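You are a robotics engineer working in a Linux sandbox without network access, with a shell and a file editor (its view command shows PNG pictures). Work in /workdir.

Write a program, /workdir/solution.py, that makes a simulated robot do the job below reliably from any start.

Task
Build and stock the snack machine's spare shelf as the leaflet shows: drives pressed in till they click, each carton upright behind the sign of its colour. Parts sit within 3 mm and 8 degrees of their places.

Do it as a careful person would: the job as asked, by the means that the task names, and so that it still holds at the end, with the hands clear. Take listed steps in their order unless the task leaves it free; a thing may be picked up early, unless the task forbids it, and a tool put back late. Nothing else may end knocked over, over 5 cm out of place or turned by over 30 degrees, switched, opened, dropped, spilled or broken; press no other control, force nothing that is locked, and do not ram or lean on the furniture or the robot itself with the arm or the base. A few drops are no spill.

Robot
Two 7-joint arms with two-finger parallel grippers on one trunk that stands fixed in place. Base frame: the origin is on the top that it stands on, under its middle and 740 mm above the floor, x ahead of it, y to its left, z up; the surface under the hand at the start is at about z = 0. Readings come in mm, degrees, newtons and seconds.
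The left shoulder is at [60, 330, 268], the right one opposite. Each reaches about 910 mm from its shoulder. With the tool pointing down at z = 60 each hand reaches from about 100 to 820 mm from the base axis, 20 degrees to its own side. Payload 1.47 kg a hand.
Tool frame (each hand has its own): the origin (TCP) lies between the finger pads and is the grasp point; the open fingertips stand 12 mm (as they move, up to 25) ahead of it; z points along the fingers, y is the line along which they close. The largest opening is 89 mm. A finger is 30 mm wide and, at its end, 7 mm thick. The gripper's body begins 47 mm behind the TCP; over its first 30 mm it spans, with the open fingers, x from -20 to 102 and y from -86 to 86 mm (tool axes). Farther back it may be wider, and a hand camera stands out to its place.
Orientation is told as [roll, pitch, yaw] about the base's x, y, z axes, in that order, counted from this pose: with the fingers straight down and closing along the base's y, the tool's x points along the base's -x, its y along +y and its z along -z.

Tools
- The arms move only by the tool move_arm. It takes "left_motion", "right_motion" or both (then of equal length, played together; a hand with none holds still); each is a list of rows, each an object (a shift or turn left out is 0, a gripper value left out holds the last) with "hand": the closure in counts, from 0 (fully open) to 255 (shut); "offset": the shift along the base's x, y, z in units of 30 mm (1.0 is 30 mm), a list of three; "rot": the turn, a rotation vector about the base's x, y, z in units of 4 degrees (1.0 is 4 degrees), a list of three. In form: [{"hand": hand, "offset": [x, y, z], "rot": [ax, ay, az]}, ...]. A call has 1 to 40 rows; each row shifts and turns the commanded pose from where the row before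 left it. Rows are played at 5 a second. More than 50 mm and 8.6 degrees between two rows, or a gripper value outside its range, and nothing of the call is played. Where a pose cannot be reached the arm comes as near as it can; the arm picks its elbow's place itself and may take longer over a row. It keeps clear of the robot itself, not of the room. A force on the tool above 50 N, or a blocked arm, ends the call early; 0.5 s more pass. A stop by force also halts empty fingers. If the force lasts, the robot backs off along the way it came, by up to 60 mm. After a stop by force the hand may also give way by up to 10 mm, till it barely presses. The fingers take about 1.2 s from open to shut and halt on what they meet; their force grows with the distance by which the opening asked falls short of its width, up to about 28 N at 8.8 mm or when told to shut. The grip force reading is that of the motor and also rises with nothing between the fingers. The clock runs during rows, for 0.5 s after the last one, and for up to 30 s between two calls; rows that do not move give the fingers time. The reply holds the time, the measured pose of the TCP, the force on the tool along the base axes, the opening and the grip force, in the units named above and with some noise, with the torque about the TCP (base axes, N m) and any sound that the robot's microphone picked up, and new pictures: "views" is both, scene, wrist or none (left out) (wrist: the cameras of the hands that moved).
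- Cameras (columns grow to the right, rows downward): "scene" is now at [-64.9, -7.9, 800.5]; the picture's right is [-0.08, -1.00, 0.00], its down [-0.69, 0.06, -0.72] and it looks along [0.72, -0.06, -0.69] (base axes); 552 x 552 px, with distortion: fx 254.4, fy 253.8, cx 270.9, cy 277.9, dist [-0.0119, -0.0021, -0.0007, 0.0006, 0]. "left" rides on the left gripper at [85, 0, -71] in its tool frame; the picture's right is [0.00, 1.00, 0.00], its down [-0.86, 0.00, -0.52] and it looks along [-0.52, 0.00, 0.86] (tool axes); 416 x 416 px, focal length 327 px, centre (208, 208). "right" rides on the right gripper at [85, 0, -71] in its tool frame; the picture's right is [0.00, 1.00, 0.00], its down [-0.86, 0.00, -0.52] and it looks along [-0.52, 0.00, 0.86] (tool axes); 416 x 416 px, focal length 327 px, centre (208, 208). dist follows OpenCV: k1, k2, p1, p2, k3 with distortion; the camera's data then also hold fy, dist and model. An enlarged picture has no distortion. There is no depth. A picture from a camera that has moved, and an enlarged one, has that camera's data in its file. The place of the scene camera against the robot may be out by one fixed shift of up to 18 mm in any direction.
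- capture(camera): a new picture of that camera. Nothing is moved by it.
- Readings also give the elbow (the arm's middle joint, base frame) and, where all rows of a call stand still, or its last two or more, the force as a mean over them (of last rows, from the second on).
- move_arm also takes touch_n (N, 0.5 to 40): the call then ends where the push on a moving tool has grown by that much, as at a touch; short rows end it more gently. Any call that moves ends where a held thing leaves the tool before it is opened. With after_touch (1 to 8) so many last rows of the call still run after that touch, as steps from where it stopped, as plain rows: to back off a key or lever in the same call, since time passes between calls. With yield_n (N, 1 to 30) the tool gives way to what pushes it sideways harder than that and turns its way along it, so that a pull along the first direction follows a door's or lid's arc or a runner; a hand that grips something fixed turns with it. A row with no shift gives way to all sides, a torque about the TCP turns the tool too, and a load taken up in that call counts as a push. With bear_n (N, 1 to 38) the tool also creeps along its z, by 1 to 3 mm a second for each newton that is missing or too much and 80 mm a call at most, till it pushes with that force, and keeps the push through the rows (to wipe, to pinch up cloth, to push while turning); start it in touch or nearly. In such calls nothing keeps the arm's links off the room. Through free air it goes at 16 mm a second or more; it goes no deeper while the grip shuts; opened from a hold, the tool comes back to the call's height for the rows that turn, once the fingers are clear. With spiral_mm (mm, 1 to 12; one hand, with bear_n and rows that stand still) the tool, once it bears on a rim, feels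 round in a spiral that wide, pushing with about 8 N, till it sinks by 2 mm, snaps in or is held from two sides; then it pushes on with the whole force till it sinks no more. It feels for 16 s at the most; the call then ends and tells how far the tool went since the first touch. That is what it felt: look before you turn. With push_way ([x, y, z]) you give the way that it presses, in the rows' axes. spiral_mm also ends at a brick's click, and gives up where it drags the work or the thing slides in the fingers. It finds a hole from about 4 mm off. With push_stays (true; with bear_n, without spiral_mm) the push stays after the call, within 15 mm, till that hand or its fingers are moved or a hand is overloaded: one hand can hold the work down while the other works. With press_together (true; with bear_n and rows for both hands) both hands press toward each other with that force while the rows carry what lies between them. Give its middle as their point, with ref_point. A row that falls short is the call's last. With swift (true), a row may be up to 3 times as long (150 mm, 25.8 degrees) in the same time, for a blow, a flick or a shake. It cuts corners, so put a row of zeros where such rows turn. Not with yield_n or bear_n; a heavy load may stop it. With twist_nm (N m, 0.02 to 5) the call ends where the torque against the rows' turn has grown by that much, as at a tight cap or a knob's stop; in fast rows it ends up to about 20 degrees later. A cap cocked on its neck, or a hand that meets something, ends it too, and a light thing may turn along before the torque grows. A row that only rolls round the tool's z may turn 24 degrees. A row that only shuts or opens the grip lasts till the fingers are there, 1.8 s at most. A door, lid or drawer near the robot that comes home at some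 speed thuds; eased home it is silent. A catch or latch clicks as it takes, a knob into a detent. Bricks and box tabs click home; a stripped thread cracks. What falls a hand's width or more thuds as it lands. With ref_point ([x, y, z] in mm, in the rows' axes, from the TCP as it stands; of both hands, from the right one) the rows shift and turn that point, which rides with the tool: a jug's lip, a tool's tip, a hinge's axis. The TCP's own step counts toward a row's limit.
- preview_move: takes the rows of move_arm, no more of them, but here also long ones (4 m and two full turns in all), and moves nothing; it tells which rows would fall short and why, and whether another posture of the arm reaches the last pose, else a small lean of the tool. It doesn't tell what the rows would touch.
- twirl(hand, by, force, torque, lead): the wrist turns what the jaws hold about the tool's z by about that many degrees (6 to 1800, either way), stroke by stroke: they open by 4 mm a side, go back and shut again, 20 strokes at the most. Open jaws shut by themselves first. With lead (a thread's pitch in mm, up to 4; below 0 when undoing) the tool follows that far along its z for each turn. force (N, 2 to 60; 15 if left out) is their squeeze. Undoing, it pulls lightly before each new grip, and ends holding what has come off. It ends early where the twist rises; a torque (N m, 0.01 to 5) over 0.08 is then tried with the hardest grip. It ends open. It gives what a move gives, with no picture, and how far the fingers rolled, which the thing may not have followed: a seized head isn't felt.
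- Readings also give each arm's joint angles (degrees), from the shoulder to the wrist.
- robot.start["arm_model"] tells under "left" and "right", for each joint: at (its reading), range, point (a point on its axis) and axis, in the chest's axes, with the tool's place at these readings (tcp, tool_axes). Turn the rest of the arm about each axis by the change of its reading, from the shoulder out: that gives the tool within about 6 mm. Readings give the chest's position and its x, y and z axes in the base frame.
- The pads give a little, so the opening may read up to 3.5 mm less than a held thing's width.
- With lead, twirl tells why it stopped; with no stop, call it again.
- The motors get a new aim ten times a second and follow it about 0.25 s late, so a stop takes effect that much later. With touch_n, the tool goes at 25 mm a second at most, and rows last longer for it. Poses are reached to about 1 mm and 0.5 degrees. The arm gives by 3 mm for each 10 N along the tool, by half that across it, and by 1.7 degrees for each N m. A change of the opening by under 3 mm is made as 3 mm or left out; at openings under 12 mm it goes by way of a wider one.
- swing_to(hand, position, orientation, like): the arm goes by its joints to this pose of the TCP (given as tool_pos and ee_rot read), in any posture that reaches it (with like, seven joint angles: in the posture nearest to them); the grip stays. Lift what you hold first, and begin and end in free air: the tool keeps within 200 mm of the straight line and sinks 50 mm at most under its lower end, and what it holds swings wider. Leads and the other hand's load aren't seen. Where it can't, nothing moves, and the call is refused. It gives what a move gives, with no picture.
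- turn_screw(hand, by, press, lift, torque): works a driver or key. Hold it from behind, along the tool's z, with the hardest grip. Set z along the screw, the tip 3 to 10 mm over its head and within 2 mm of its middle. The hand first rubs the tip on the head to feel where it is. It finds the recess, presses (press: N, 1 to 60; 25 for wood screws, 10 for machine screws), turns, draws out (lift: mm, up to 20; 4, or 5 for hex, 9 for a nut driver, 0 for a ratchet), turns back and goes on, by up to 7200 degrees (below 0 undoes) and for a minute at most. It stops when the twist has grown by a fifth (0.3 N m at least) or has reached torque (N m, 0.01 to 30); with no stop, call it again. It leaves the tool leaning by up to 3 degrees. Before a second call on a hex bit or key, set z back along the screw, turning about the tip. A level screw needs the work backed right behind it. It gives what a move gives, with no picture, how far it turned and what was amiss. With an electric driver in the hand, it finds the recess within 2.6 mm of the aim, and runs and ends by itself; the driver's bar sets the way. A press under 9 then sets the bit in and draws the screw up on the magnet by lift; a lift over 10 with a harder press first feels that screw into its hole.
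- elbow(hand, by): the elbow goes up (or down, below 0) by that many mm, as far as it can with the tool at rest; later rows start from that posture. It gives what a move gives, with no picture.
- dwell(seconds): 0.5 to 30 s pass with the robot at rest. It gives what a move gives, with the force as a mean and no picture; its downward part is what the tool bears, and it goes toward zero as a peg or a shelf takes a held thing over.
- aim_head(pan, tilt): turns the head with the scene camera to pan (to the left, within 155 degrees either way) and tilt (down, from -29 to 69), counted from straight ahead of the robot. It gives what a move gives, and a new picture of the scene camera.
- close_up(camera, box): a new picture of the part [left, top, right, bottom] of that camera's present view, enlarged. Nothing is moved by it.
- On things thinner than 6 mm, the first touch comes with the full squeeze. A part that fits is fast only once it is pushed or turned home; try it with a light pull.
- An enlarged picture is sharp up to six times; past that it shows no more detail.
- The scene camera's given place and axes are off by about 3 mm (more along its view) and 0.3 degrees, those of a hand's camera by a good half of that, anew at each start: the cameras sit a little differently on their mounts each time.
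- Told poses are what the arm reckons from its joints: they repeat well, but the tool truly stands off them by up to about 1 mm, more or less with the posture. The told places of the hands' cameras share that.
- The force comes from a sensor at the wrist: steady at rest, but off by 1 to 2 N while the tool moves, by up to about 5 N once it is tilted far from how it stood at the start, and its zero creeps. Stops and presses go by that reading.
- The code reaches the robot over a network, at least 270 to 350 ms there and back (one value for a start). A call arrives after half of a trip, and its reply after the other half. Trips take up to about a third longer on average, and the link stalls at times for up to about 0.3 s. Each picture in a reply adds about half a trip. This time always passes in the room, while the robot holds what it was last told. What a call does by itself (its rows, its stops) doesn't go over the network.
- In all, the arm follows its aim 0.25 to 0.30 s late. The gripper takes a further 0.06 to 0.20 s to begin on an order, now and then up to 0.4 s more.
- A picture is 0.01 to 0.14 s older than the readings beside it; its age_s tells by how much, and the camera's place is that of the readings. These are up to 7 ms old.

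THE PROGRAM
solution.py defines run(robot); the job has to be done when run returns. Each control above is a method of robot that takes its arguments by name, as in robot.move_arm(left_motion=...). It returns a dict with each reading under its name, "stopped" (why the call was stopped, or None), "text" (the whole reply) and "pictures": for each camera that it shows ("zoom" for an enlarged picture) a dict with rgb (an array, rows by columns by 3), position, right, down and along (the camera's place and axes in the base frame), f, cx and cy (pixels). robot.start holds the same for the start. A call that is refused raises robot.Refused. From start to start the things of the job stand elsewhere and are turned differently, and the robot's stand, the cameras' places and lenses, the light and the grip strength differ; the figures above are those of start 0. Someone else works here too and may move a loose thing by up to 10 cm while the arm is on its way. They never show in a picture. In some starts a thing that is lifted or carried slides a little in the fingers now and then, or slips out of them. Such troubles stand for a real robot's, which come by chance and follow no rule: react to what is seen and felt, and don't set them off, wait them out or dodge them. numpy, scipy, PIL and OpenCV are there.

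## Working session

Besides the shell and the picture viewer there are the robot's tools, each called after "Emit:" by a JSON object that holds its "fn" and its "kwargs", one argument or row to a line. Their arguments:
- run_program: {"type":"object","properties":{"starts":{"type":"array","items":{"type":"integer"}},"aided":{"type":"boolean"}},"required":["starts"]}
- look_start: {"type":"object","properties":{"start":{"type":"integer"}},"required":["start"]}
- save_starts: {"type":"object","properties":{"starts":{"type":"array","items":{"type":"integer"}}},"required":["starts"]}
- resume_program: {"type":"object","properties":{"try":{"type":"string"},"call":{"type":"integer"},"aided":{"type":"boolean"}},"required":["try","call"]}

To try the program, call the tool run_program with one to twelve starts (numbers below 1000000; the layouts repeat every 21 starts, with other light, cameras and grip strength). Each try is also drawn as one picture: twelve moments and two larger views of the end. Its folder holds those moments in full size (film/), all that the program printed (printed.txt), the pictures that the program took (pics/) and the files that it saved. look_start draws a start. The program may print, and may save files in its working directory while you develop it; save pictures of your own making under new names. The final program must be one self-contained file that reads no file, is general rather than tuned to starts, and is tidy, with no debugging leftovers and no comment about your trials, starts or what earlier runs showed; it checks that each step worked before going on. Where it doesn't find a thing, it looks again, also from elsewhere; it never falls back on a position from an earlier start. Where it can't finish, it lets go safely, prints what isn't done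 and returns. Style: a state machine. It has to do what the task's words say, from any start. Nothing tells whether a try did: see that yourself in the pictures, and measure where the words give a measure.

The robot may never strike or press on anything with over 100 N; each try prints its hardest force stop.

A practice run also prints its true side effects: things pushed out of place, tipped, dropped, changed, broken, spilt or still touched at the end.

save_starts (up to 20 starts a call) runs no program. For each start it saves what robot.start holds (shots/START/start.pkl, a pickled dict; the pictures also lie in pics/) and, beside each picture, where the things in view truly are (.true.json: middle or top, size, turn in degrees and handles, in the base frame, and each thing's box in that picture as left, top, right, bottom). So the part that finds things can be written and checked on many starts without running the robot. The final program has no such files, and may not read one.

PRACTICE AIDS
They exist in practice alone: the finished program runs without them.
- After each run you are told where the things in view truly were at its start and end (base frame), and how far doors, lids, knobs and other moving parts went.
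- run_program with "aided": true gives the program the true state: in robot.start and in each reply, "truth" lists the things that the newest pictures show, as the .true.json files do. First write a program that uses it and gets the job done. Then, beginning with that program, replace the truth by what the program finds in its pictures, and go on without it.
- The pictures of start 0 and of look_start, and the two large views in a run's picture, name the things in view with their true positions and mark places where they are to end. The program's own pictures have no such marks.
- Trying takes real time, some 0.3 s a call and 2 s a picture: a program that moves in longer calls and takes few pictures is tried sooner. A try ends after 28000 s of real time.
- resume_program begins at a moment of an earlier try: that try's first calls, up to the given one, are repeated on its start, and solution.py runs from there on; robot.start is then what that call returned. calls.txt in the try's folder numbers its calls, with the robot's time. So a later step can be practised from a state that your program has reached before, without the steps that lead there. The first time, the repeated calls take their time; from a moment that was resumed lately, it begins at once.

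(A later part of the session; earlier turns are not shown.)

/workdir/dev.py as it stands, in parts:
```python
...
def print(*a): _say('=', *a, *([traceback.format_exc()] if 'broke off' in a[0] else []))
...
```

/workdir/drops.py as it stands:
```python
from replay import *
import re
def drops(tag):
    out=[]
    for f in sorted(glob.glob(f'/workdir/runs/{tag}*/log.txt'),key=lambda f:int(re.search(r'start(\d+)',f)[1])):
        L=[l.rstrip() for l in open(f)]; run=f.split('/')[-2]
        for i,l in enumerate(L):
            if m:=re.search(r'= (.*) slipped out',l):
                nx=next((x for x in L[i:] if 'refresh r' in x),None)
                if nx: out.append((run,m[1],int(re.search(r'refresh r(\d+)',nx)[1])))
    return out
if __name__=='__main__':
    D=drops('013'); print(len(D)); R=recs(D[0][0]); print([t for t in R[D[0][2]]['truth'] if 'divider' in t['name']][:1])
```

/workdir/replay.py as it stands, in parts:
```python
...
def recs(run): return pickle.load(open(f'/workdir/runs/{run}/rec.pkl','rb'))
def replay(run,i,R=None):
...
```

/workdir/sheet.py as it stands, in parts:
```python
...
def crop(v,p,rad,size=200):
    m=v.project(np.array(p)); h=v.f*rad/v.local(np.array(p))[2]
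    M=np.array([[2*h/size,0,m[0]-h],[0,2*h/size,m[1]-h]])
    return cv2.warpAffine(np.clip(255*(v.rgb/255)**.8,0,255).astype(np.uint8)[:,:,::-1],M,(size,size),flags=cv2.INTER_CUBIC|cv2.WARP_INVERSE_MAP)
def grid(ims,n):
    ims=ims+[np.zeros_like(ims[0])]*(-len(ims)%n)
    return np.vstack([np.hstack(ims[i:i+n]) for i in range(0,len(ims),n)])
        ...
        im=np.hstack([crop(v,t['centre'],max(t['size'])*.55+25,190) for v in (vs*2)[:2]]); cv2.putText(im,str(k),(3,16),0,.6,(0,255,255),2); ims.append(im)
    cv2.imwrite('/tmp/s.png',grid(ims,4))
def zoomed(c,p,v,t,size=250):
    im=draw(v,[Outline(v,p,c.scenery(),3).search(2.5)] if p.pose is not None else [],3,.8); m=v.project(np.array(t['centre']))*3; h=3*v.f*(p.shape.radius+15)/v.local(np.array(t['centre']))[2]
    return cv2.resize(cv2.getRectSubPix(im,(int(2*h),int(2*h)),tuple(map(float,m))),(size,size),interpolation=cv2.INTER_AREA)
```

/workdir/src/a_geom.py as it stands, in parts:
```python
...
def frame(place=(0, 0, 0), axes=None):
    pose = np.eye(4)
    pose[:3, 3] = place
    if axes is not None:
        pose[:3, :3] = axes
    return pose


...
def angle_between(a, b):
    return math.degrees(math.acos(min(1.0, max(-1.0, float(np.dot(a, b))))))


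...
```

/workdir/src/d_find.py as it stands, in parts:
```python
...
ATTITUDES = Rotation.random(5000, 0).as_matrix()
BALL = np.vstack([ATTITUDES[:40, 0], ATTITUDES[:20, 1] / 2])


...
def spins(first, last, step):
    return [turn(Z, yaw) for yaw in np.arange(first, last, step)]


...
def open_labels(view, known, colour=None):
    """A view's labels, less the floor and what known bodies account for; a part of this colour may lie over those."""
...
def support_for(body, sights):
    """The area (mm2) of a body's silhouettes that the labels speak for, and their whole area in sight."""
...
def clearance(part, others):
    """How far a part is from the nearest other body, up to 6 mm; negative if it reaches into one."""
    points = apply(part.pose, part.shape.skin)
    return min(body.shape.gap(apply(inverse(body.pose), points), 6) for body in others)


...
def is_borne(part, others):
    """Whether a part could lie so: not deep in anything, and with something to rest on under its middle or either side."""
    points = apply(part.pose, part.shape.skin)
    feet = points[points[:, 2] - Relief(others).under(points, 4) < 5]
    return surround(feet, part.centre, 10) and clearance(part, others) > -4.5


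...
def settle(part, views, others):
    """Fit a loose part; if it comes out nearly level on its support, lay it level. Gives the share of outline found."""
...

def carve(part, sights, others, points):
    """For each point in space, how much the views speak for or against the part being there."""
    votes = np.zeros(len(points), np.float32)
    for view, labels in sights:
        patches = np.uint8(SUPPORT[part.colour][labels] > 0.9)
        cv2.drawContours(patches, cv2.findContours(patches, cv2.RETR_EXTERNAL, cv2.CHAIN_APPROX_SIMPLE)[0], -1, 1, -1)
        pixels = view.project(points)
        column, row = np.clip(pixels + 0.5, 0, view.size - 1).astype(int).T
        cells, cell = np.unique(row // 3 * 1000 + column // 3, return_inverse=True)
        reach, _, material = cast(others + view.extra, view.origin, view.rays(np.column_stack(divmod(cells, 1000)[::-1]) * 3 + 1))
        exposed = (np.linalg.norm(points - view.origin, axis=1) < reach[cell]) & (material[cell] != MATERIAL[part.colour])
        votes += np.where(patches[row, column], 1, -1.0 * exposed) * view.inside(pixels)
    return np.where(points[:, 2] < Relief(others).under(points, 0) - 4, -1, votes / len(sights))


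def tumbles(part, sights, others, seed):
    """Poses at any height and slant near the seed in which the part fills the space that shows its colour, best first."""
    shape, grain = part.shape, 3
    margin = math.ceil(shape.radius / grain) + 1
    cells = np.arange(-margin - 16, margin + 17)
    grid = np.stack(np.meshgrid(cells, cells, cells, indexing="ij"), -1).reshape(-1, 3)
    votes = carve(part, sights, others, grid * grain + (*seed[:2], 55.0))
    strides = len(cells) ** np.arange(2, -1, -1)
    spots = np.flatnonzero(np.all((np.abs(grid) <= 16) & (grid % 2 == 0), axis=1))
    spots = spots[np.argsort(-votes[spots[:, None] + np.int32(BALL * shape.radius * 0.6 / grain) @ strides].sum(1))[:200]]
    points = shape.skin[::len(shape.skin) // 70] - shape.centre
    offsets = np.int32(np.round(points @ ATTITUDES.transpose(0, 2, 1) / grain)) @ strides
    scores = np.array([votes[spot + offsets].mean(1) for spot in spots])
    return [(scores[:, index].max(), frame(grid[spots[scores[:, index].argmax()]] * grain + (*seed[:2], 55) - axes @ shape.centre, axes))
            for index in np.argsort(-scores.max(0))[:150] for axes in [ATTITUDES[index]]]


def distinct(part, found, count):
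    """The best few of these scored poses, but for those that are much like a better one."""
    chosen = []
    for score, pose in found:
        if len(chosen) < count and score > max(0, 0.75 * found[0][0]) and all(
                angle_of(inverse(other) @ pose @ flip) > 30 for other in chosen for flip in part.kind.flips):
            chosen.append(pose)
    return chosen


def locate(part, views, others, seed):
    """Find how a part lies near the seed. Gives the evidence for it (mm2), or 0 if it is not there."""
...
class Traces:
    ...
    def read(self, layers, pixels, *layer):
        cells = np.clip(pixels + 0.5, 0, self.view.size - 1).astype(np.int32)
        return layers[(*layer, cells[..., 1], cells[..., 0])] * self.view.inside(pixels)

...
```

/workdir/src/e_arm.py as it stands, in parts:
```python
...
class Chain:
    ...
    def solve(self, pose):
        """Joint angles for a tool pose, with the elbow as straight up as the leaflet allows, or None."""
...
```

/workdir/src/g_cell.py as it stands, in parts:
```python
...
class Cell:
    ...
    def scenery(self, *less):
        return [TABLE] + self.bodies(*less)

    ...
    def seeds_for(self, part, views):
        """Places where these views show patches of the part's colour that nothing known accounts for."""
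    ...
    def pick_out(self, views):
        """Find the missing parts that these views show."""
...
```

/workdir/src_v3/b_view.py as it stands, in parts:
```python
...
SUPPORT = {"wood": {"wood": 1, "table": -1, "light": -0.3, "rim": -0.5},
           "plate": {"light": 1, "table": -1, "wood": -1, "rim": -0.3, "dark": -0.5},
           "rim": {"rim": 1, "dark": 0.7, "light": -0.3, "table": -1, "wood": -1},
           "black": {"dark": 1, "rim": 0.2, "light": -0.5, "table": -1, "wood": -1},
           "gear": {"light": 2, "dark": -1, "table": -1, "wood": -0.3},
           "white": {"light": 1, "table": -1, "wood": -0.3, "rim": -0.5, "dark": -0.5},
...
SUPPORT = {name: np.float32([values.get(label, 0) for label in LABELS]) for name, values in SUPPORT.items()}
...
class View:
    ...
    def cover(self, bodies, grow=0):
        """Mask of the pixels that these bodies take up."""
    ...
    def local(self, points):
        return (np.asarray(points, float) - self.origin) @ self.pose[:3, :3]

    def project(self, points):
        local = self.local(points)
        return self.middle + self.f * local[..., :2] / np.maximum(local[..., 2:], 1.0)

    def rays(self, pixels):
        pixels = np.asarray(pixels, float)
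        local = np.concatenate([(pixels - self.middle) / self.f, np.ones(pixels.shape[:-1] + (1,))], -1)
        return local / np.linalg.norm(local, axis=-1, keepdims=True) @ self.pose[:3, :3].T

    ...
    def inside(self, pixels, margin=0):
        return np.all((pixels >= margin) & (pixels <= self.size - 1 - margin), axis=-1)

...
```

```bash
cd /workdir; ls runs | grep 023; cat > ttum.py <<'E'
from sheet import *
cases=[('023_start72',165,'blue carton'),('023_start72',166,'blue carton'),('023_start64',142,'red carton'),('023_start64',143,'red carton'),('023_start78',152,None),('023_start78',216,None)]
ims=[]
for run,i,name in cases:
    R=recs(run); c,_,vs,r=replay(run,i,R)
    p=next(p for p in c.parts if p.kind.name=='carton' and p.pose is None and (name is None or p.name==name))
    t=[x for x in r['truth'] if 'carton' in x['name'] and p.colour in x['name']][-1]
    print(run,i,p.name,t['centre'],t['tilt'],t.get('yaw'),len(vs))
    seeds=c.seeds_for(p,vs); print('  seeds',seeds)
    others=c.scenery()
    sights=[(v,open_labels(v,[b for b in others if isinstance(b,Part)],p.colour)) for v in vs]
    for s in seeds[:2]:
        t0=time.time(); found=tumbles(p,sights,others,s); print('  time',time.time()-t0)
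        for pose in distinct(p,found,6):
            p.pose=pose; sc=[f for f,q in found if q is pose][0]; c0=p.centre; t0=angle_between(pose[:3,2],Z)
            share=settle(p,vs,others); score,area=support_for(p,sights)
            print('   %.2f'%sc,c0,'%.0f'%t0,'->',p.centre,'%.0f'%angle_between(p.pose[:3,2],Z),'share %.2f sup %.0f/%.0f'%(share,score,area),is_borne(p,others),'%.1f'%clearance(p,others))
    p.pose=None
    ims+= [crop(v,t['centre'],90,260) for v in (vs*3)[:3]]
cv2.imwrite('/tmp/s.png',grid(ims,6))
E
python ttum.py
```

```text
023_start63
023_start64
023_start65
023_start66
023_start67
023_start71
023_start72
023_start78
023_start72 165 blue carton [408.0, -61.0, 60.0] 66 6.0 3
  seeds [array([407.2, -50.4,  66.5])]
  time 0.8637142181396484
   0.81 [401.2 -50.4  61. ] 172 -> [402.4 -49.7  63.6] 169 share 0.36 sup 7515/11186 False -11.6
   0.73 [407.2 -62.4  61. ] 53 -> [407.9 -61.2  59.1] 54 share 0.22 sup 7889/11412 False -14.0
   0.72 [413.2 -62.4  61. ] 127 -> [414.4 -60.3  60.9] 129 share 0.26 sup 8980/13336 False -12.9
   0.71 [407.2 -68.4  61. ] 139 -> [404.8 -68.3  61.5] 141 share 0.26 sup 7292/10539 False -11.2
   0.70 [401.2 -62.4  73. ] 147 -> [399.5 -62.4  72.8] 146 share 0.32 sup 8127/12220 False -5.0
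   0.70 [395.2 -56.4  55. ] 11 -> [393.8 -57.8  51.9] 12 share 0.40 sup 7177/10295 False -12.7
023_start72 166 blue carton [408.0, -61.0, 60.0] 66 6.0 3
  seeds [array([407.7, -50.9,  66.5])]
  time 0.64276123046875
   0.86 [401.7 -56.9  61. ] 174 -> [397.  -56.9  55.4] 172 share 0.36 sup 6088/8883 False -12.9
   0.79 [401.7 -62.9  61. ] 27 -> [400.1 -63.8  67.9] 28 share 0.40 sup 6960/9386 False -11.2
   0.77 [407.7 -62.9  61. ] 130 -> [410.7 -69.2  62.9] 139 share 0.22 sup 6911/9594 False -9.9
   0.76 [407.7 -68.9  61. ] 40 -> [408.9 -68.9  64.4] 40 share 0.39 sup 8560/11619 False -7.3
   0.76 [407.7 -68.9  67. ] 144 -> [407.9 -67.6  69.8] 145 share 0.23 sup 6730/9147 False -13.9
   0.74 [407.7 -56.9  61. ] 171 -> [407.  -56.5  59.4] 175 share 0.25 sup 7126/10114 False -9.7
023_start64 142 red carton [492.0, 63.0, 61.0] 90 27.0 3
  seeds [array([488. ,  69.1,  66.5]), array([498.4,  42.2,  66.5])]
  time 0.7873916625976562
   0.43 [476.   51.1  49. ] 80 -> [476.5  51.3  46.9] 83 share 0.40 sup 8525/11997 False -10.2
   0.42 [476.   57.1  55. ] 20 -> [477.3  57.2  56.5] 16 share 0.32 sup 6342/10140 False -9.9
   0.40 [482.   57.1  67. ] 166 -> [480.3  55.6  66.4] 163 share 0.36 sup 6900/10856 False -9.8
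   0.39 [482.   63.1  73. ] 104 -> [482.8  61.   75.9] 100 share 0.28 sup 6644/12270 True -4.4
   0.39 [482.   57.1  67. ] 138 -> [480.4  55.5  68. ] 137 share 0.20 sup 7338/10545 False -8.0
   0.37 [488.   51.1  79. ] 71 -> [485.   52.4  80.2] 71 share 0.22 sup 7534/12205 True 0.7
  time 0.8444538116455078
   0.42 [486.4  54.2  73. ] 71 -> [484.   54.1  74.5] 71 share 0.26 sup 8006/12458 True -3.1
   0.41 [480.4  54.2  55. ] 14 -> [485.   52.9  54.5] 8 share 0.52 sup 7021/10143 False -14.0
   0.40 [480.4  66.2  73. ] 104 -> [481.7  67.4  73.6] 102 share 0.22 sup 5671/12069 False -6.0
   0.38 [492.4  60.2  55. ] 177 -> [495.2  60.4  53.9] 178 share 0.33 sup 6645/9756 False -9.6
   0.38 [474.4  54.2  55. ] 80 -> [473.9  53.2  55.3] 84 share 0.28 sup 7340/12296 False -6.5
   0.36 [486.4  54.2  73. ] 109 -> [486.2  51.6  77.3] 115 share 0.27 sup 8137/13180 True -0.1
023_start64 143 red carton [492.0, 63.0, 61.0] 90 27.0 3
  seeds [array([493.8,  62.8,  66.5]), array([263.1,  14.6,  66.5]), array([ 285.3, -109.9,   66.5])]
  time 0.8298282623291016
   0.89 [493.8  56.8  61. ] 155 -> [491.1  57.2  64.3] 150 share 0.33 sup 7014/9374 False -12.8
   0.83 [487.8  62.8  55. ] 171 -> [491.5  63.   55. ] 173 share 0.19 sup 6422/9239 False -12.9
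   0.79 [487.8  62.8  67. ] 11 -> [488.7  58.5  70.8] 12 share 0.29 sup 6505/10724 False -14.1
   0.78 [487.8  62.8  61. ] 38 -> [488.7  58.5  59.4] 35 share 0.21 sup 7290/10021 False -11.8
   0.78 [487.8  62.8  55. ] 72 -> [489.6  63.4  55.9] 76 share 0.23 sup 7670/10976 False -13.1
   0.77 [487.8  62.8  61. ] 117 -> [483.4  61.   58.5] 122 share 0.24 sup 7310/10621 False -12.7
  time 0.733100175857544
023_start78 152 blue carton [423.0, 216.0, 61.0] 62 -175.0 3
  seeds [array([420.8, 228.2,  66.5])]
  time 0.8317642211914062
   0.79 [414.8 216.2  55. ] 169 -> [414.2 211.6  59.7] 171 share 0.28 sup 6866/8895 False -11.6
   0.75 [420.8 216.2  55. ] 171 -> [422.4 216.3  58.3] 173 share 0.19 sup 6667/8905 False -13.3
   0.74 [426.8 216.2  67. ] 22 -> [429.5 219.1  73.3] 26 share 0.43 sup 7173/9633 False -14.9
   0.73 [420.8 210.2  61. ] 132 -> [416.8 211.4  59.8] 140 share 0.30 sup 7553/10057 False -13.7
   0.72 [420.8 210.2  61. ] 132 -> [421.1 213.9  62.8] 129 share 0.43 sup 11002/14159 False -10.3
   0.72 [420.8 216.2  55. ] 43 -> [419.5 216.7  59. ] 52 share 0.63 sup 12808/16176 True -2.6
023_start78 216 blue carton [423.0, 216.0, 61.0] 62 -175.0 2
  seeds [array([425.4, 213.9,  66.5])]
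  time 0.5975477695465088
   0.91 [425.4 213.9  61. ] 165 -> [429.4 208.5  63.9] 162 share 0.53 sup 5370/8719 True -1.5
   0.91 [419.4 213.9  61. ] 22 -> [419.5 211.3  67.9] 26 share 0.71 sup 5334/8580 True 0.4
   0.83 [419.4 213.9  61. ] 132 -> [423.5 212.5  57.7] 136 share 0.45 sup 4257/7750 True -1.4
   0.79 [425.4 231.9  43. ] 98 -> [424.3 234.8  44.1] 111 share 0.34 sup 4633/8398 True -4.4
   0.79 [425.4 225.9  61. ] 59 -> [428.1 221.5  65.6] 62 share 0.35 sup 4847/8292 True -1.5
   0.78 [419.4 207.9  61. ] 146 -> [418.  203.5  63.3] 149 share 0.27 sup 3979/7996 True -0.1
```

View /tmp/s.png

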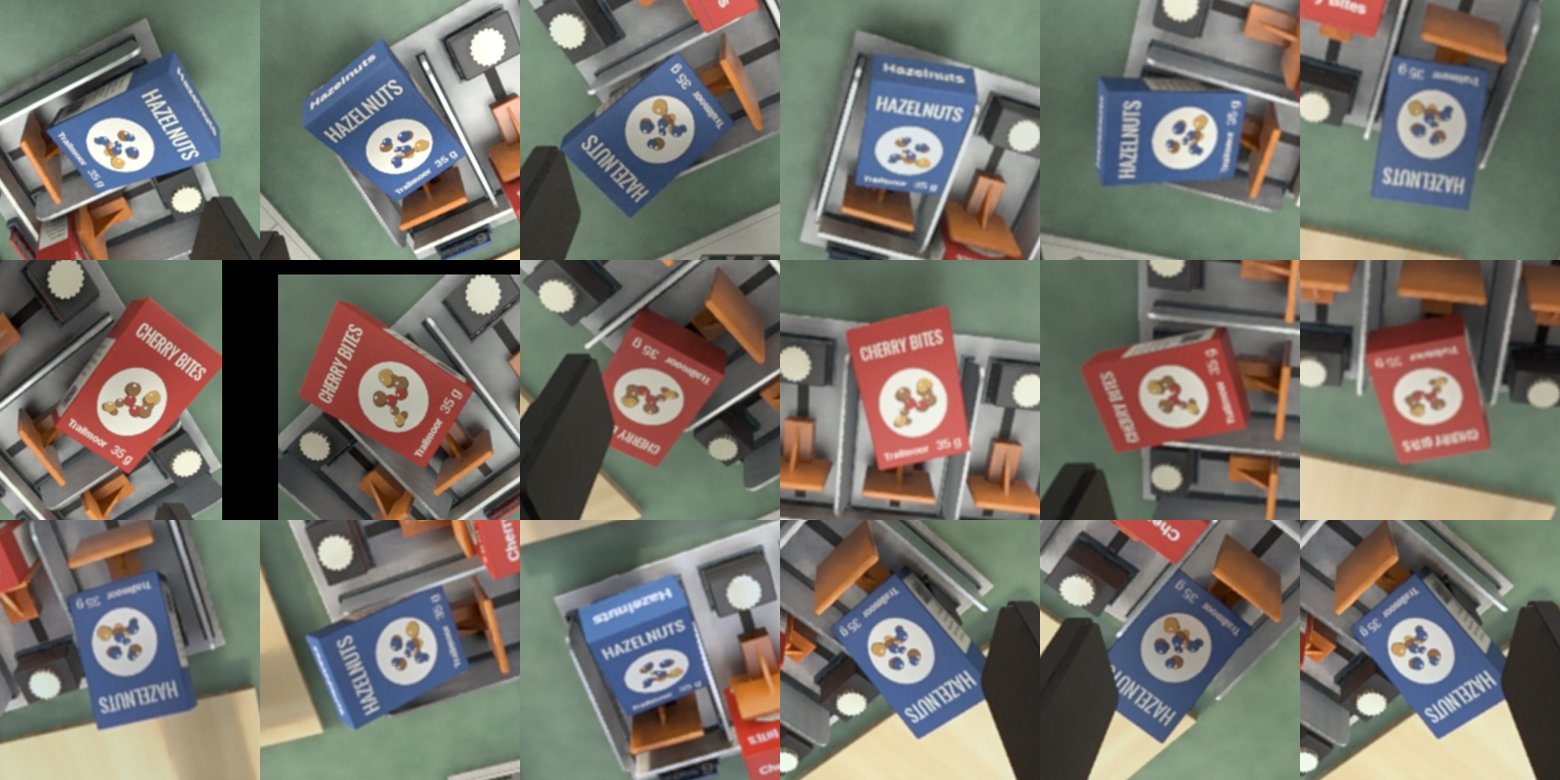

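```bash
cd /workdir; cat ed.py; python - <<'E'
from ed import *
f='src/d_find.py'
s=open(f).read()
a=s.index('def carve('); b=s.index('def distinct(')
s=s[:a]+'''def tangent_planes(part, view, labels, seed):
    """Planes through the eye, as outward normals, that touch the patch of the part's colour at the seed."""
    mask = cv2.morphologyEx(np.uint8(SUPPORT[part.colour][labels] > 0.9), cv2.MORPH_OPEN, np.ones((3, 3), np.uint8))
    patches = cv2.connectedComponents(mask)[1]
    pixels = np.argwhere(mask)[:, ::-1]
    near = pixels[np.linalg.norm(pixels - view.project(seed), axis=1) < 0.7 * part.shape.radius * view.f / view.local(seed)[2]]
    if len(near) < 100:
        return np.zeros((0, 3))
    patch = np.argwhere(patches == np.bincount(patches[near[:, 1], near[:, 0]]).argmax())[:, ::-1]
    outward = np.array([spin[:2, 0] for spin in spins(0, 360, 12)])
    tips = patch[np.argmax(patch @ outward.T, axis=0)]
    clear = view.inside(tips, 3) & ~view.cover(view.extra, grow=9)[tips[:, 1], tips[:, 0]]
    normals = np.cross(view.rays(tips + outward @ ((0, 1), (-1, 0))), view.rays(tips))[clear]
    return normals / np.linalg.norm(normals, axis=1, keepdims=True)


def tumbles(part, sights, seed):
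    """Scored poses, at any height and slant, in which the part's outline touches those of its patches; best first."""
    planes = [(normal, normal @ view.origin) for view, labels in sights for normal in tangent_planes(part, view, labels, seed)]
    if len(planes) < 35:
        return []
    normals, levels = map(np.array, zip(*planes))
    wanted = levels - functools.reduce(np.maximum, (ATTITUDES @ vertex @ normals.T for vertex in part.shape.vertices))
    weights = np.ones(wanted.shape)
    for scale in (8, 5, 3):
        weighted = weights[:, None] * normals.T
        places = np.linalg.solve(weighted @ normals + 1e-6 * np.eye(3), weighted @ wanted[..., None])[..., 0]
        weights = 1 / (1 + ((places @ normals.T - wanted) / scale) ** 2)
    return [(weights[index].mean(), frame(places[index], ATTITUDES[index])) for index in np.argsort(-weights.mean(1))[:100]]


'''+s[b:]
s=s.replace("BALL = np.vstack([ATTITUDES[:40, 0], ATTITUDES[:20, 1] / 2])\n","")
s=s.replace("tumbles(part, sights, others, seed)","tumbles(part, sights, seed)")
open(f,'w').write(s)
E
sed -i 's/tumbles(p,sights,others,s)/tumbles(p,sights,s)/' ttum.py; python ttum.py
```

```text
def sub(f,a,b,n=1):
    s=open('/workdir/'+('src/' if f[1]=='_' else '')+f).read(); assert s.count(a)>=1,(f,a); open('/workdir/'+('src/' if f[1]=='_' else '')+f,'w').write(s.replace(a,b) if n==0 else s.replace(a,b,n))
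def between(f,a,b,new):
    """replace from the start of a up to (not including) b"""
    p='/workdir/'+('src/' if f[1]=='_' else '')+f; s=open(p).read(); i=s.index(a); j=s.index(b,i+1) if b else len(s); open(p,'w').write(s[:i]+new+s[j:])
023_start72 165 blue carton [408.0, -61.0, 60.0] 66 6.0 3
  seeds [array([407.2, -50.4,  66.5])]
  time 0.11062049865722656
   0.85 [408.2 -60.8  58. ] 67 -> [408.1 -60.7  60.9] 66 share 0.87 sup 13499/17894 True -0.2
   0.80 [407.6 -61.1  58.6] 114 -> [408.1 -60.7  60.9] 114 share 0.87 sup 13498/17897 True -0.3
023_start72 166 blue carton [408.0, -61.0, 60.0] 66 6.0 3
  seeds [array([407.7, -50.9,  66.5])]
  time 0.08536505699157715
   0.82 [407.4 -61.3  57. ] 67 -> [408.3 -61.3  59.2] 66 share 0.98 sup 13051/16449 True -0.8
   0.78 [407.6 -61.6  58. ] 114 -> [408.3 -61.3  59.3] 114 share 0.98 sup 13044/16453 True -0.7
   0.64 [408.  -60.6  58.4] 114 -> [408.3 -61.3  59.3] 114 share 0.98 sup 13045/16488 True -0.8
   0.63 [408.1 -60.2  59.4] 73 -> [408.8 -61.2  60.3] 67 share 0.61 sup 11865/15814 False -9.7
   0.62 [406.5 -60.8  61.7] 97 -> [409.  -61.4  61. ] 92 share 0.50 sup 11931/15867 False -4.8
023_start64 142 red carton [492.0, 63.0, 61.0] 90 27.0 3
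  seeds [array([488. ,  69.1,  66.5]), array([498.4,  42.2,  66.5])]
  time 0.05246400833129883
   0.75 [491.7  62.1  60. ] 84 -> [492.4  63.3  59.8] 89 share 0.86 sup 12861/16292 True -1.4
   0.74 [491.6  62.1  60.1] 97 -> [492.4  63.3  59.9] 91 share 0.86 sup 12859/16292 True -1.3
   0.62 [491.   60.6  67. ] 97 -> [490.5  61.5  64.5] 98 share 0.49 sup 11750/15607 True -0.3
   0.57 [488.1  61.4  65.8] 106 -> [488.4  62.3  66. ] 107 share 0.29 sup 8172/12337 False -12.2
  time 0.05275297164916992
   0.75 [491.7  62.1  60. ] 84 -> [492.4  63.3  59.8] 89 share 0.86 sup 12861/16292 True -1.4
   0.74 [491.6  62.1  60.1] 97 -> [492.4  63.3  59.9] 91 share 0.86 sup 12859/16292 True -1.3
   0.62 [491.   60.6  67. ] 97 -> [490.5  61.5  64.5] 98 share 0.49 sup 11750/15607 True -0.3
   0.57 [488.1  61.4  65.8] 106 -> [488.4  62.3  66. ] 107 share 0.29 sup 8172/12337 False -12.2
023_start64 143 red carton [492.0, 63.0, 61.0] 90 27.0 3
  seeds [array([493.8,  62.8,  66.5]), array([263.1,  14.6,  66.5]), array([ 285.3, -109.9,   66.5])]
  time 0.06187772750854492
   0.79 [491.3  62.3  61.8] 93 -> [491.9  63.3  60.2] 91 share 0.92 sup 14645/17939 True -1.5
   0.76 [491.5  62.3  62.3] 84 -> [492.   63.3  60.2] 89 share 0.92 sup 14644/17947 True -1.5
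   0.66 [491.5  61.   62.5] 95 -> [492.   63.2  60.1] 89 share 0.92 sup 14670/17977 True -1.5
   0.65 [493.1  61.6  64.4] 99 -> [493.6  63.6  64.4] 90 share 0.56 sup 13291/17813 False -7.0
   0.61 [493.1  61.9  61.7] 106 -> [492.   63.3  60.2] 91 share 0.93 sup 14643/17935 True -1.5
   0.60 [492.7  59.8  63.9] 63 -> [492.   63.2  60.2] 91 share 0.92 sup 14644/17941 True -1.5
  time 0.008676767349243164
023_start78 152 blue carton [423.0, 216.0, 61.0] 62 -175.0 3
  seeds [array([420.8, 228.2,  66.5])]
  time 0.06114983558654785
   0.80 [421.1 216.5  58.5] 118 -> [421.4 216.5  59.5] 118 share 0.95 sup 13976/16991 True -1.5
   0.76 [420.7 217.   56.8] 67 -> [421.4 216.5  59.3] 62 share 0.96 sup 13987/16999 True -1.5
   0.63 [420.3 216.6  61.4] 106 -> [422.7 215.9  63.1] 114 share 0.63 sup 13611/16745 True -1.5
   0.62 [420.1 217.2  58.9] 81 -> [421.5 216.5  59.7] 62 share 0.93 sup 13993/17005 True -1.5
   0.62 [421.9 217.   59.9] 73 -> [421.5 216.5  59.7] 62 share 0.95 sup 13968/16989 True -1.4
   0.62 [422.5 216.4  59.7] 107 -> [422.2 216.1  62.8] 111 share 0.61 sup 13333/16660 True -1.5
023_start78 216 blue carton [423.0, 216.0, 61.0] 62 -175.0 2
  seeds [array([425.4, 213.9,  66.5])]
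  time 0.03314852714538574
   0.80 [421.4 219.2  61.8] 82 -> [422.2 217.   59.5] 63 share 0.87 sup 7882/12599 True -1.5
   0.79 [421.3 219.   62. ] 97 -> [422.2 216.8  59.6] 117 share 0.89 sup 7876/12593 True -1.5
   0.73 [424.8 215.2  62.9] 120 -> [426.  213.3  66.4] 117 share 0.70 sup 7198/11600 False -1.5
   0.71 [420.2 217.4  62.2] 112 -> [421.1 214.7  64.1] 117 share 0.73 sup 7465/12349 False -1.4
   0.69 [422.7 216.8  61.6] 64 -> [422.2 216.8  59.6] 63 share 0.88 sup 7878/12599 True -1.5
   0.65 [420.6 216.4  61.8] 59 -> [421.2 214.7  64. ] 63 share 0.73 sup 7461/12349 False -1.4
```

```bash
cd /workdir; python tsol.py 023
```

```text
02363 . r8 drive e99 t0/90 [590.1 235.   27.5] r8 drive e183 t0/90 [590.1 320.2  27.5] . . . . . r8 carton e10 t11/0 [385.9 323.3  52.7] - . . . .
02364 . r9 drive e187 t90/0 [605.7 436.1  23. ] r9 drive e85 t0/0 [589.7 335.3  27.5] . . . . . . r13 drive e204 t0/0 [492.1  70.5  25.5] . . . .
02365 . r9 drive e85 t0/0 [590.7 235.1  27.5] r9 drive e170 t0/0 [590.7 320.3  27.5] . . . . . . .
02366 . r8 drive e170 t0/0 [590.6 320.4  27.5] r8 drive e85 t0/0 [590.7 235.1  27.5] . . . . . . . .
02367 r9 drive e154 t0/90 [589.9 321.   27.5] r9 drive e6 t176/90 [599.9 170.5  18.4] r9 drive e59 t90/90 [599.4 225.7  23. ] . . . . . r9 carton e11 t12/0 [385.9 324.2  52.8] r11 drive e154 t0/90 [590.4 320.8  27.5] r18 drive e156 t0/90 [510.  295.   27.5] r43 drive e258 t90/0 [597.3 222.2  23. ]
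02371 r9 drive e69 t0/90 [590.1 284.6  27.5] . r9 drive e165 t90/90 [576.8 382.1  23. ] . . . . . r9 carton e10 t11/0 [386.  373.1  52.2] . .
02372 . r9 drive e91 t90/90 [606.6 231.6  23. ] r9 drive e180 t0/90 [590.4 320.8  27.5] . . . . . r9 carton e7 t5/0 [392.3 324.6  51.6] . . . . . . . r193 drive MISS r193 carton MISS r194 drive MISS r194 carton MISS r195 drive MISS r195 carton MISS r196 drive MISS -
02378 . r9 drive e84 t0/0 [589.3 434.2  27.5] r9 drive e157 t90/0 [590.3 506.9  23. ] . . . . . r9 carton e12 t14/0 [365.5 527.5  52.6] r25 drive e267 t90/0 [590.9 508.1  23. ] r51 pusher e5 t1/0 [483.2 353.5  34.9] - . . - . - . - . r218 drive e198 t180/0 [432.  110.6  25.5] - -
177 s
```

```bash
cd /workdir; cat > t20.py <<'E'
from sheet import *
ims=[]
for run,i in (('023_start63',8),('023_start78',9),('023_start72',9)):
    R=recs(run); c,_,vs,r=replay(run,i,R)
    print([p.name for p in c.parts if p.pose is None])
    for p in c.parts:
        if p.pose is None and p.kind.thin: p.pose=frame((0,0,-500))
    import lib
    _s=settle
    def S(part,views,others):
        c0=part.centre; t0=angle_between(part.pose[:3,2],Z); sh=_s(part,views,others)
        if part.kind.name=='carton':
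            sights=[(v,open_labels(v,[b for b in others if isinstance(b,Part)],part.colour)) for v in views]
            print('  ',part.name,c0,'%.0f'%t0,'->',part.centre,'%.0f'%angle_between(part.pose[:3,2],Z),'%.2f'%sh,np.array(support_for(part,sights)))
        return sh
    locate.__globals__['settle']=S
    c.pick_out(vs); locate.__globals__['settle']=_s
    for p in c.parts[14:]:
        t=[x for x in r['truth'] if 'carton' in x['name'] and p.colour in x['name']][-1]
        print(p.name,p.centre,t['centre'],t['tilt'])
        if np.linalg.norm(p.centre-t['centre'])>4: ims+=[zoomed(c,p,v,t,300) for v in vs]
cv2.imwrite('/tmp/s.png',grid(ims,4))
E
python t20.py
```

```text
['drive', 'drive', 'drive', 'pusher', 'pusher', 'pusher', 'red carton', 'green carton', 'blue carton']
   red carton [395.  151.   55.5] 0 -> [394.5 150.   55.5] 0 0.80 [ 7552.3 11069.7]
   red carton [397.  149.   55.5] 0 -> [391.5 144.6  53. ] 7 0.32 [ 5963.  10310.1]
   red carton [393.7 150.1  54.4] 177 -> [393.9 149.8  56.3] 179 0.77 [ 7459.6 10971.7]
   red carton [392.5 149.3  52.9] 6 -> [394.5 149.8  55.5] 0 0.79 [ 7526.7 11130.7]
   red carton [327.4 143.2  32.9] 90 -> [327.8 146.6  32.9] 90 0.05 [  347.4 10253. ]
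   red carton [327.4 143.2  32.9] 90 -> [327.8 146.6  32.9] 90 0.05 [  347.4 10253. ]
   green carton [394.7 235.   55.5] 0 -> [394.7 234.4  55.5] 0 0.98 [ 6083.9 10727.2]
   green carton [394.7 235.   55.5] 0 -> [394.7 234.3  55.5] 0 0.97 [ 6073.5 10738.7]
   blue carton [394.4 319.7  55.5] 0 -> [394.8 318.9  55.5] 0 0.84 [ 4982.9 10600.5]
   blue carton [389.2 321.6  51.1] 9 -> [385.9 323.3  52.7] 11 0.88 [5104.7 8781.5]
   blue carton [390.1 321.6  52. ] 174 -> [394.  319.8  55.5] 180 0.79 [ 5033.4 10642.8]
   blue carton [401.7 321.5  77.3] 127 -> [402.7 322.8  77.5] 124 0.46 [2401.2 8806.6]
red carton [394.5 150.   55.5] [395.0, 150.0, 56.0] 0
green carton [394.7 234.4  55.5] [395.0, 235.0, 56.0] 0
blue carton [385.9 323.3  52.7] [395.0, 320.0, 56.0] 0
['drive', 'drive', 'drive', 'pusher', 'pusher', 'pusher', 'red carton', 'green carton', 'blue carton']
   red carton [394.6 350.6  55.5] 0 -> [394.3 349.5  55.5] 0 0.82 [ 7481.8 11119.8]
   red carton [396.6 346.6  55.5] 0 -> [391.7 343.9  52.8] 8 0.34 [ 5887.9 10214.4]
   red carton [393.6 349.7  55.2] 177 -> [393.6 349.5  55.7] 179 0.77 [ 7481.2 10959.7]
   red carton [395.  348.7  58.6] 9 -> [394.3 349.5  55.5] 0 0.82 [ 7481.7 11126.7]
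   green carton [387.7 441.2  55.5] 0 -> [388.  441.1  55.5] 0 0.83 [ 5075.8 10021.4]
   green carton [386.  441.8  56.1] 176 -> [387.8 441.5  55.7] 179 0.79 [5072.  9925.5]
   green carton [387.7 441.   58. ] 8 -> [388.1 441.1  55.5] 0 0.84 [ 5083.8 10027.2]
   green carton [377.5 441.3  57. ] 71 -> [383.1 441.3  59.3] 72 0.41 [ 2963.3 10567.7]
   blue carton [376.9 522.9  55.5] 0 -> [376.9 522.4  55.5] 0 0.83 [ 4251.9 10934.2]
   blue carton [368.9 526.9  55.5] 0 -> [376.9 522.4  55.5] 0 0.84 [ 4251.8 10934. ]
   blue carton [365.6 527.5  50.5] 164 -> [365.2 527.6  52.6] 165 0.77 [4490.9 9145.8]
   blue carton [365.9 527.9  50.7] 16 -> [365.5 527.5  52.6] 14 0.78 [4504.8 9182.5]
   blue carton [355.7 531.6  65.1] 127 -> [353.3 532.9  65.3] 126 0.49 [3943.3 7398.3]
   blue carton [373.2 529.6  68.6] 127 -> [378.8 527.   71.1] 124 0.46 [2864.  8113.9]
red carton [394.3 349.5  55.5] [395.0, 350.0, 56.0] 0
green carton [388.1 441.1  55.5] [388.0, 442.0, 56.0] 0
blue carton [365.5 527.5  52.6] [377.0, 524.0, 56.0] 0
['drive', 'drive', 'drive', 'pusher', 'pusher', 'pusher', 'red carton', 'green carton', 'blue carton']
   red carton [394.5 152.8  55.5] 0 -> [394.8 150.9  55.5] 0 0.82 [ 7795.3 11185.1]
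   red carton [396.5 148.8  55.5] 0 -> [393.6 145.6  55.5] 0 0.27 [ 5926.5 10859. ]
   red carton [393.5 151.1  53.8] 177 -> [394.  151.   55.8] 179 0.80 [ 7676.7 11138.1]
   red carton [392.  150.6  51.7] 6 -> [394.8 150.9  55.5] 0 0.81 [ 7798.5 11180.5]
   red carton [243.4  85.   47.5] 0 -> [235.2  85.2  47.5] 0 0.03 [ 296.5 7184. ]
   red carton [243.4  85.   32.9] 90 -> [242.6  93.7  32.9] 90 0.08 [-212.3 7425.7]
   red carton [243.4  85.   32.9] 90 -> [242.6  93.7  32.9] 90 0.08 [-212.3 7425.7]
   green carton [395.9 236.4  55.5] 0 -> [395.2 235.9  55.5] 0 0.98 [ 6819.4 10675.9]
   green carton [395.9 236.4  55.5] 0 -> [395.2 235.9  55.5] 0 0.98 [ 6806.2 10731.6]
   green carton [242.6 116.6  47.5] 0 -> [243.7 117.6  47.5] 0 0.02 [-323.7 7941.8]
   blue carton [398.8 319.1  55.5] 0 -> [395.4 320.6  55.5] 0 0.75 [ 5616.6 10660.7]
   blue carton [396.8 323.1  55.5] 0 -> [401.2 321.2  58.4] 9 0.54 [ 4690.  12119.9]
   blue carton [389.1 321.8  52.3] 9 -> [395.4 320.6  55.5] 0 0.74 [ 5610.  10669.4]
   blue carton [389.7 324.6  48.8] 178 -> [392.3 324.6  51.6] 175 0.84 [ 5842.1 10340.1]
   blue carton [391.1 329.   67.5] 141 -> [391.4 327.7  68.4] 146 0.37 [3980.6 8281.1]
   blue carton [388.5 328.8  65.2] 38 -> [387.4 330.4  63.5] 34 0.39 [4449.5 7933.5]
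   blue carton [387.8 325.9  47.4] 112 -> [392.9 322.7  51.1] 96 0.37 [3619.  9174.8]
red carton [394.8 150.9  55.5] [395.0, 150.0, 56.0] 0
green carton [395.2 235.9  55.5] [395.0, 235.0, 56.0] 0
blue carton [392.3 324.6  51.6] [395.0, 320.0, 56.0] 0
```

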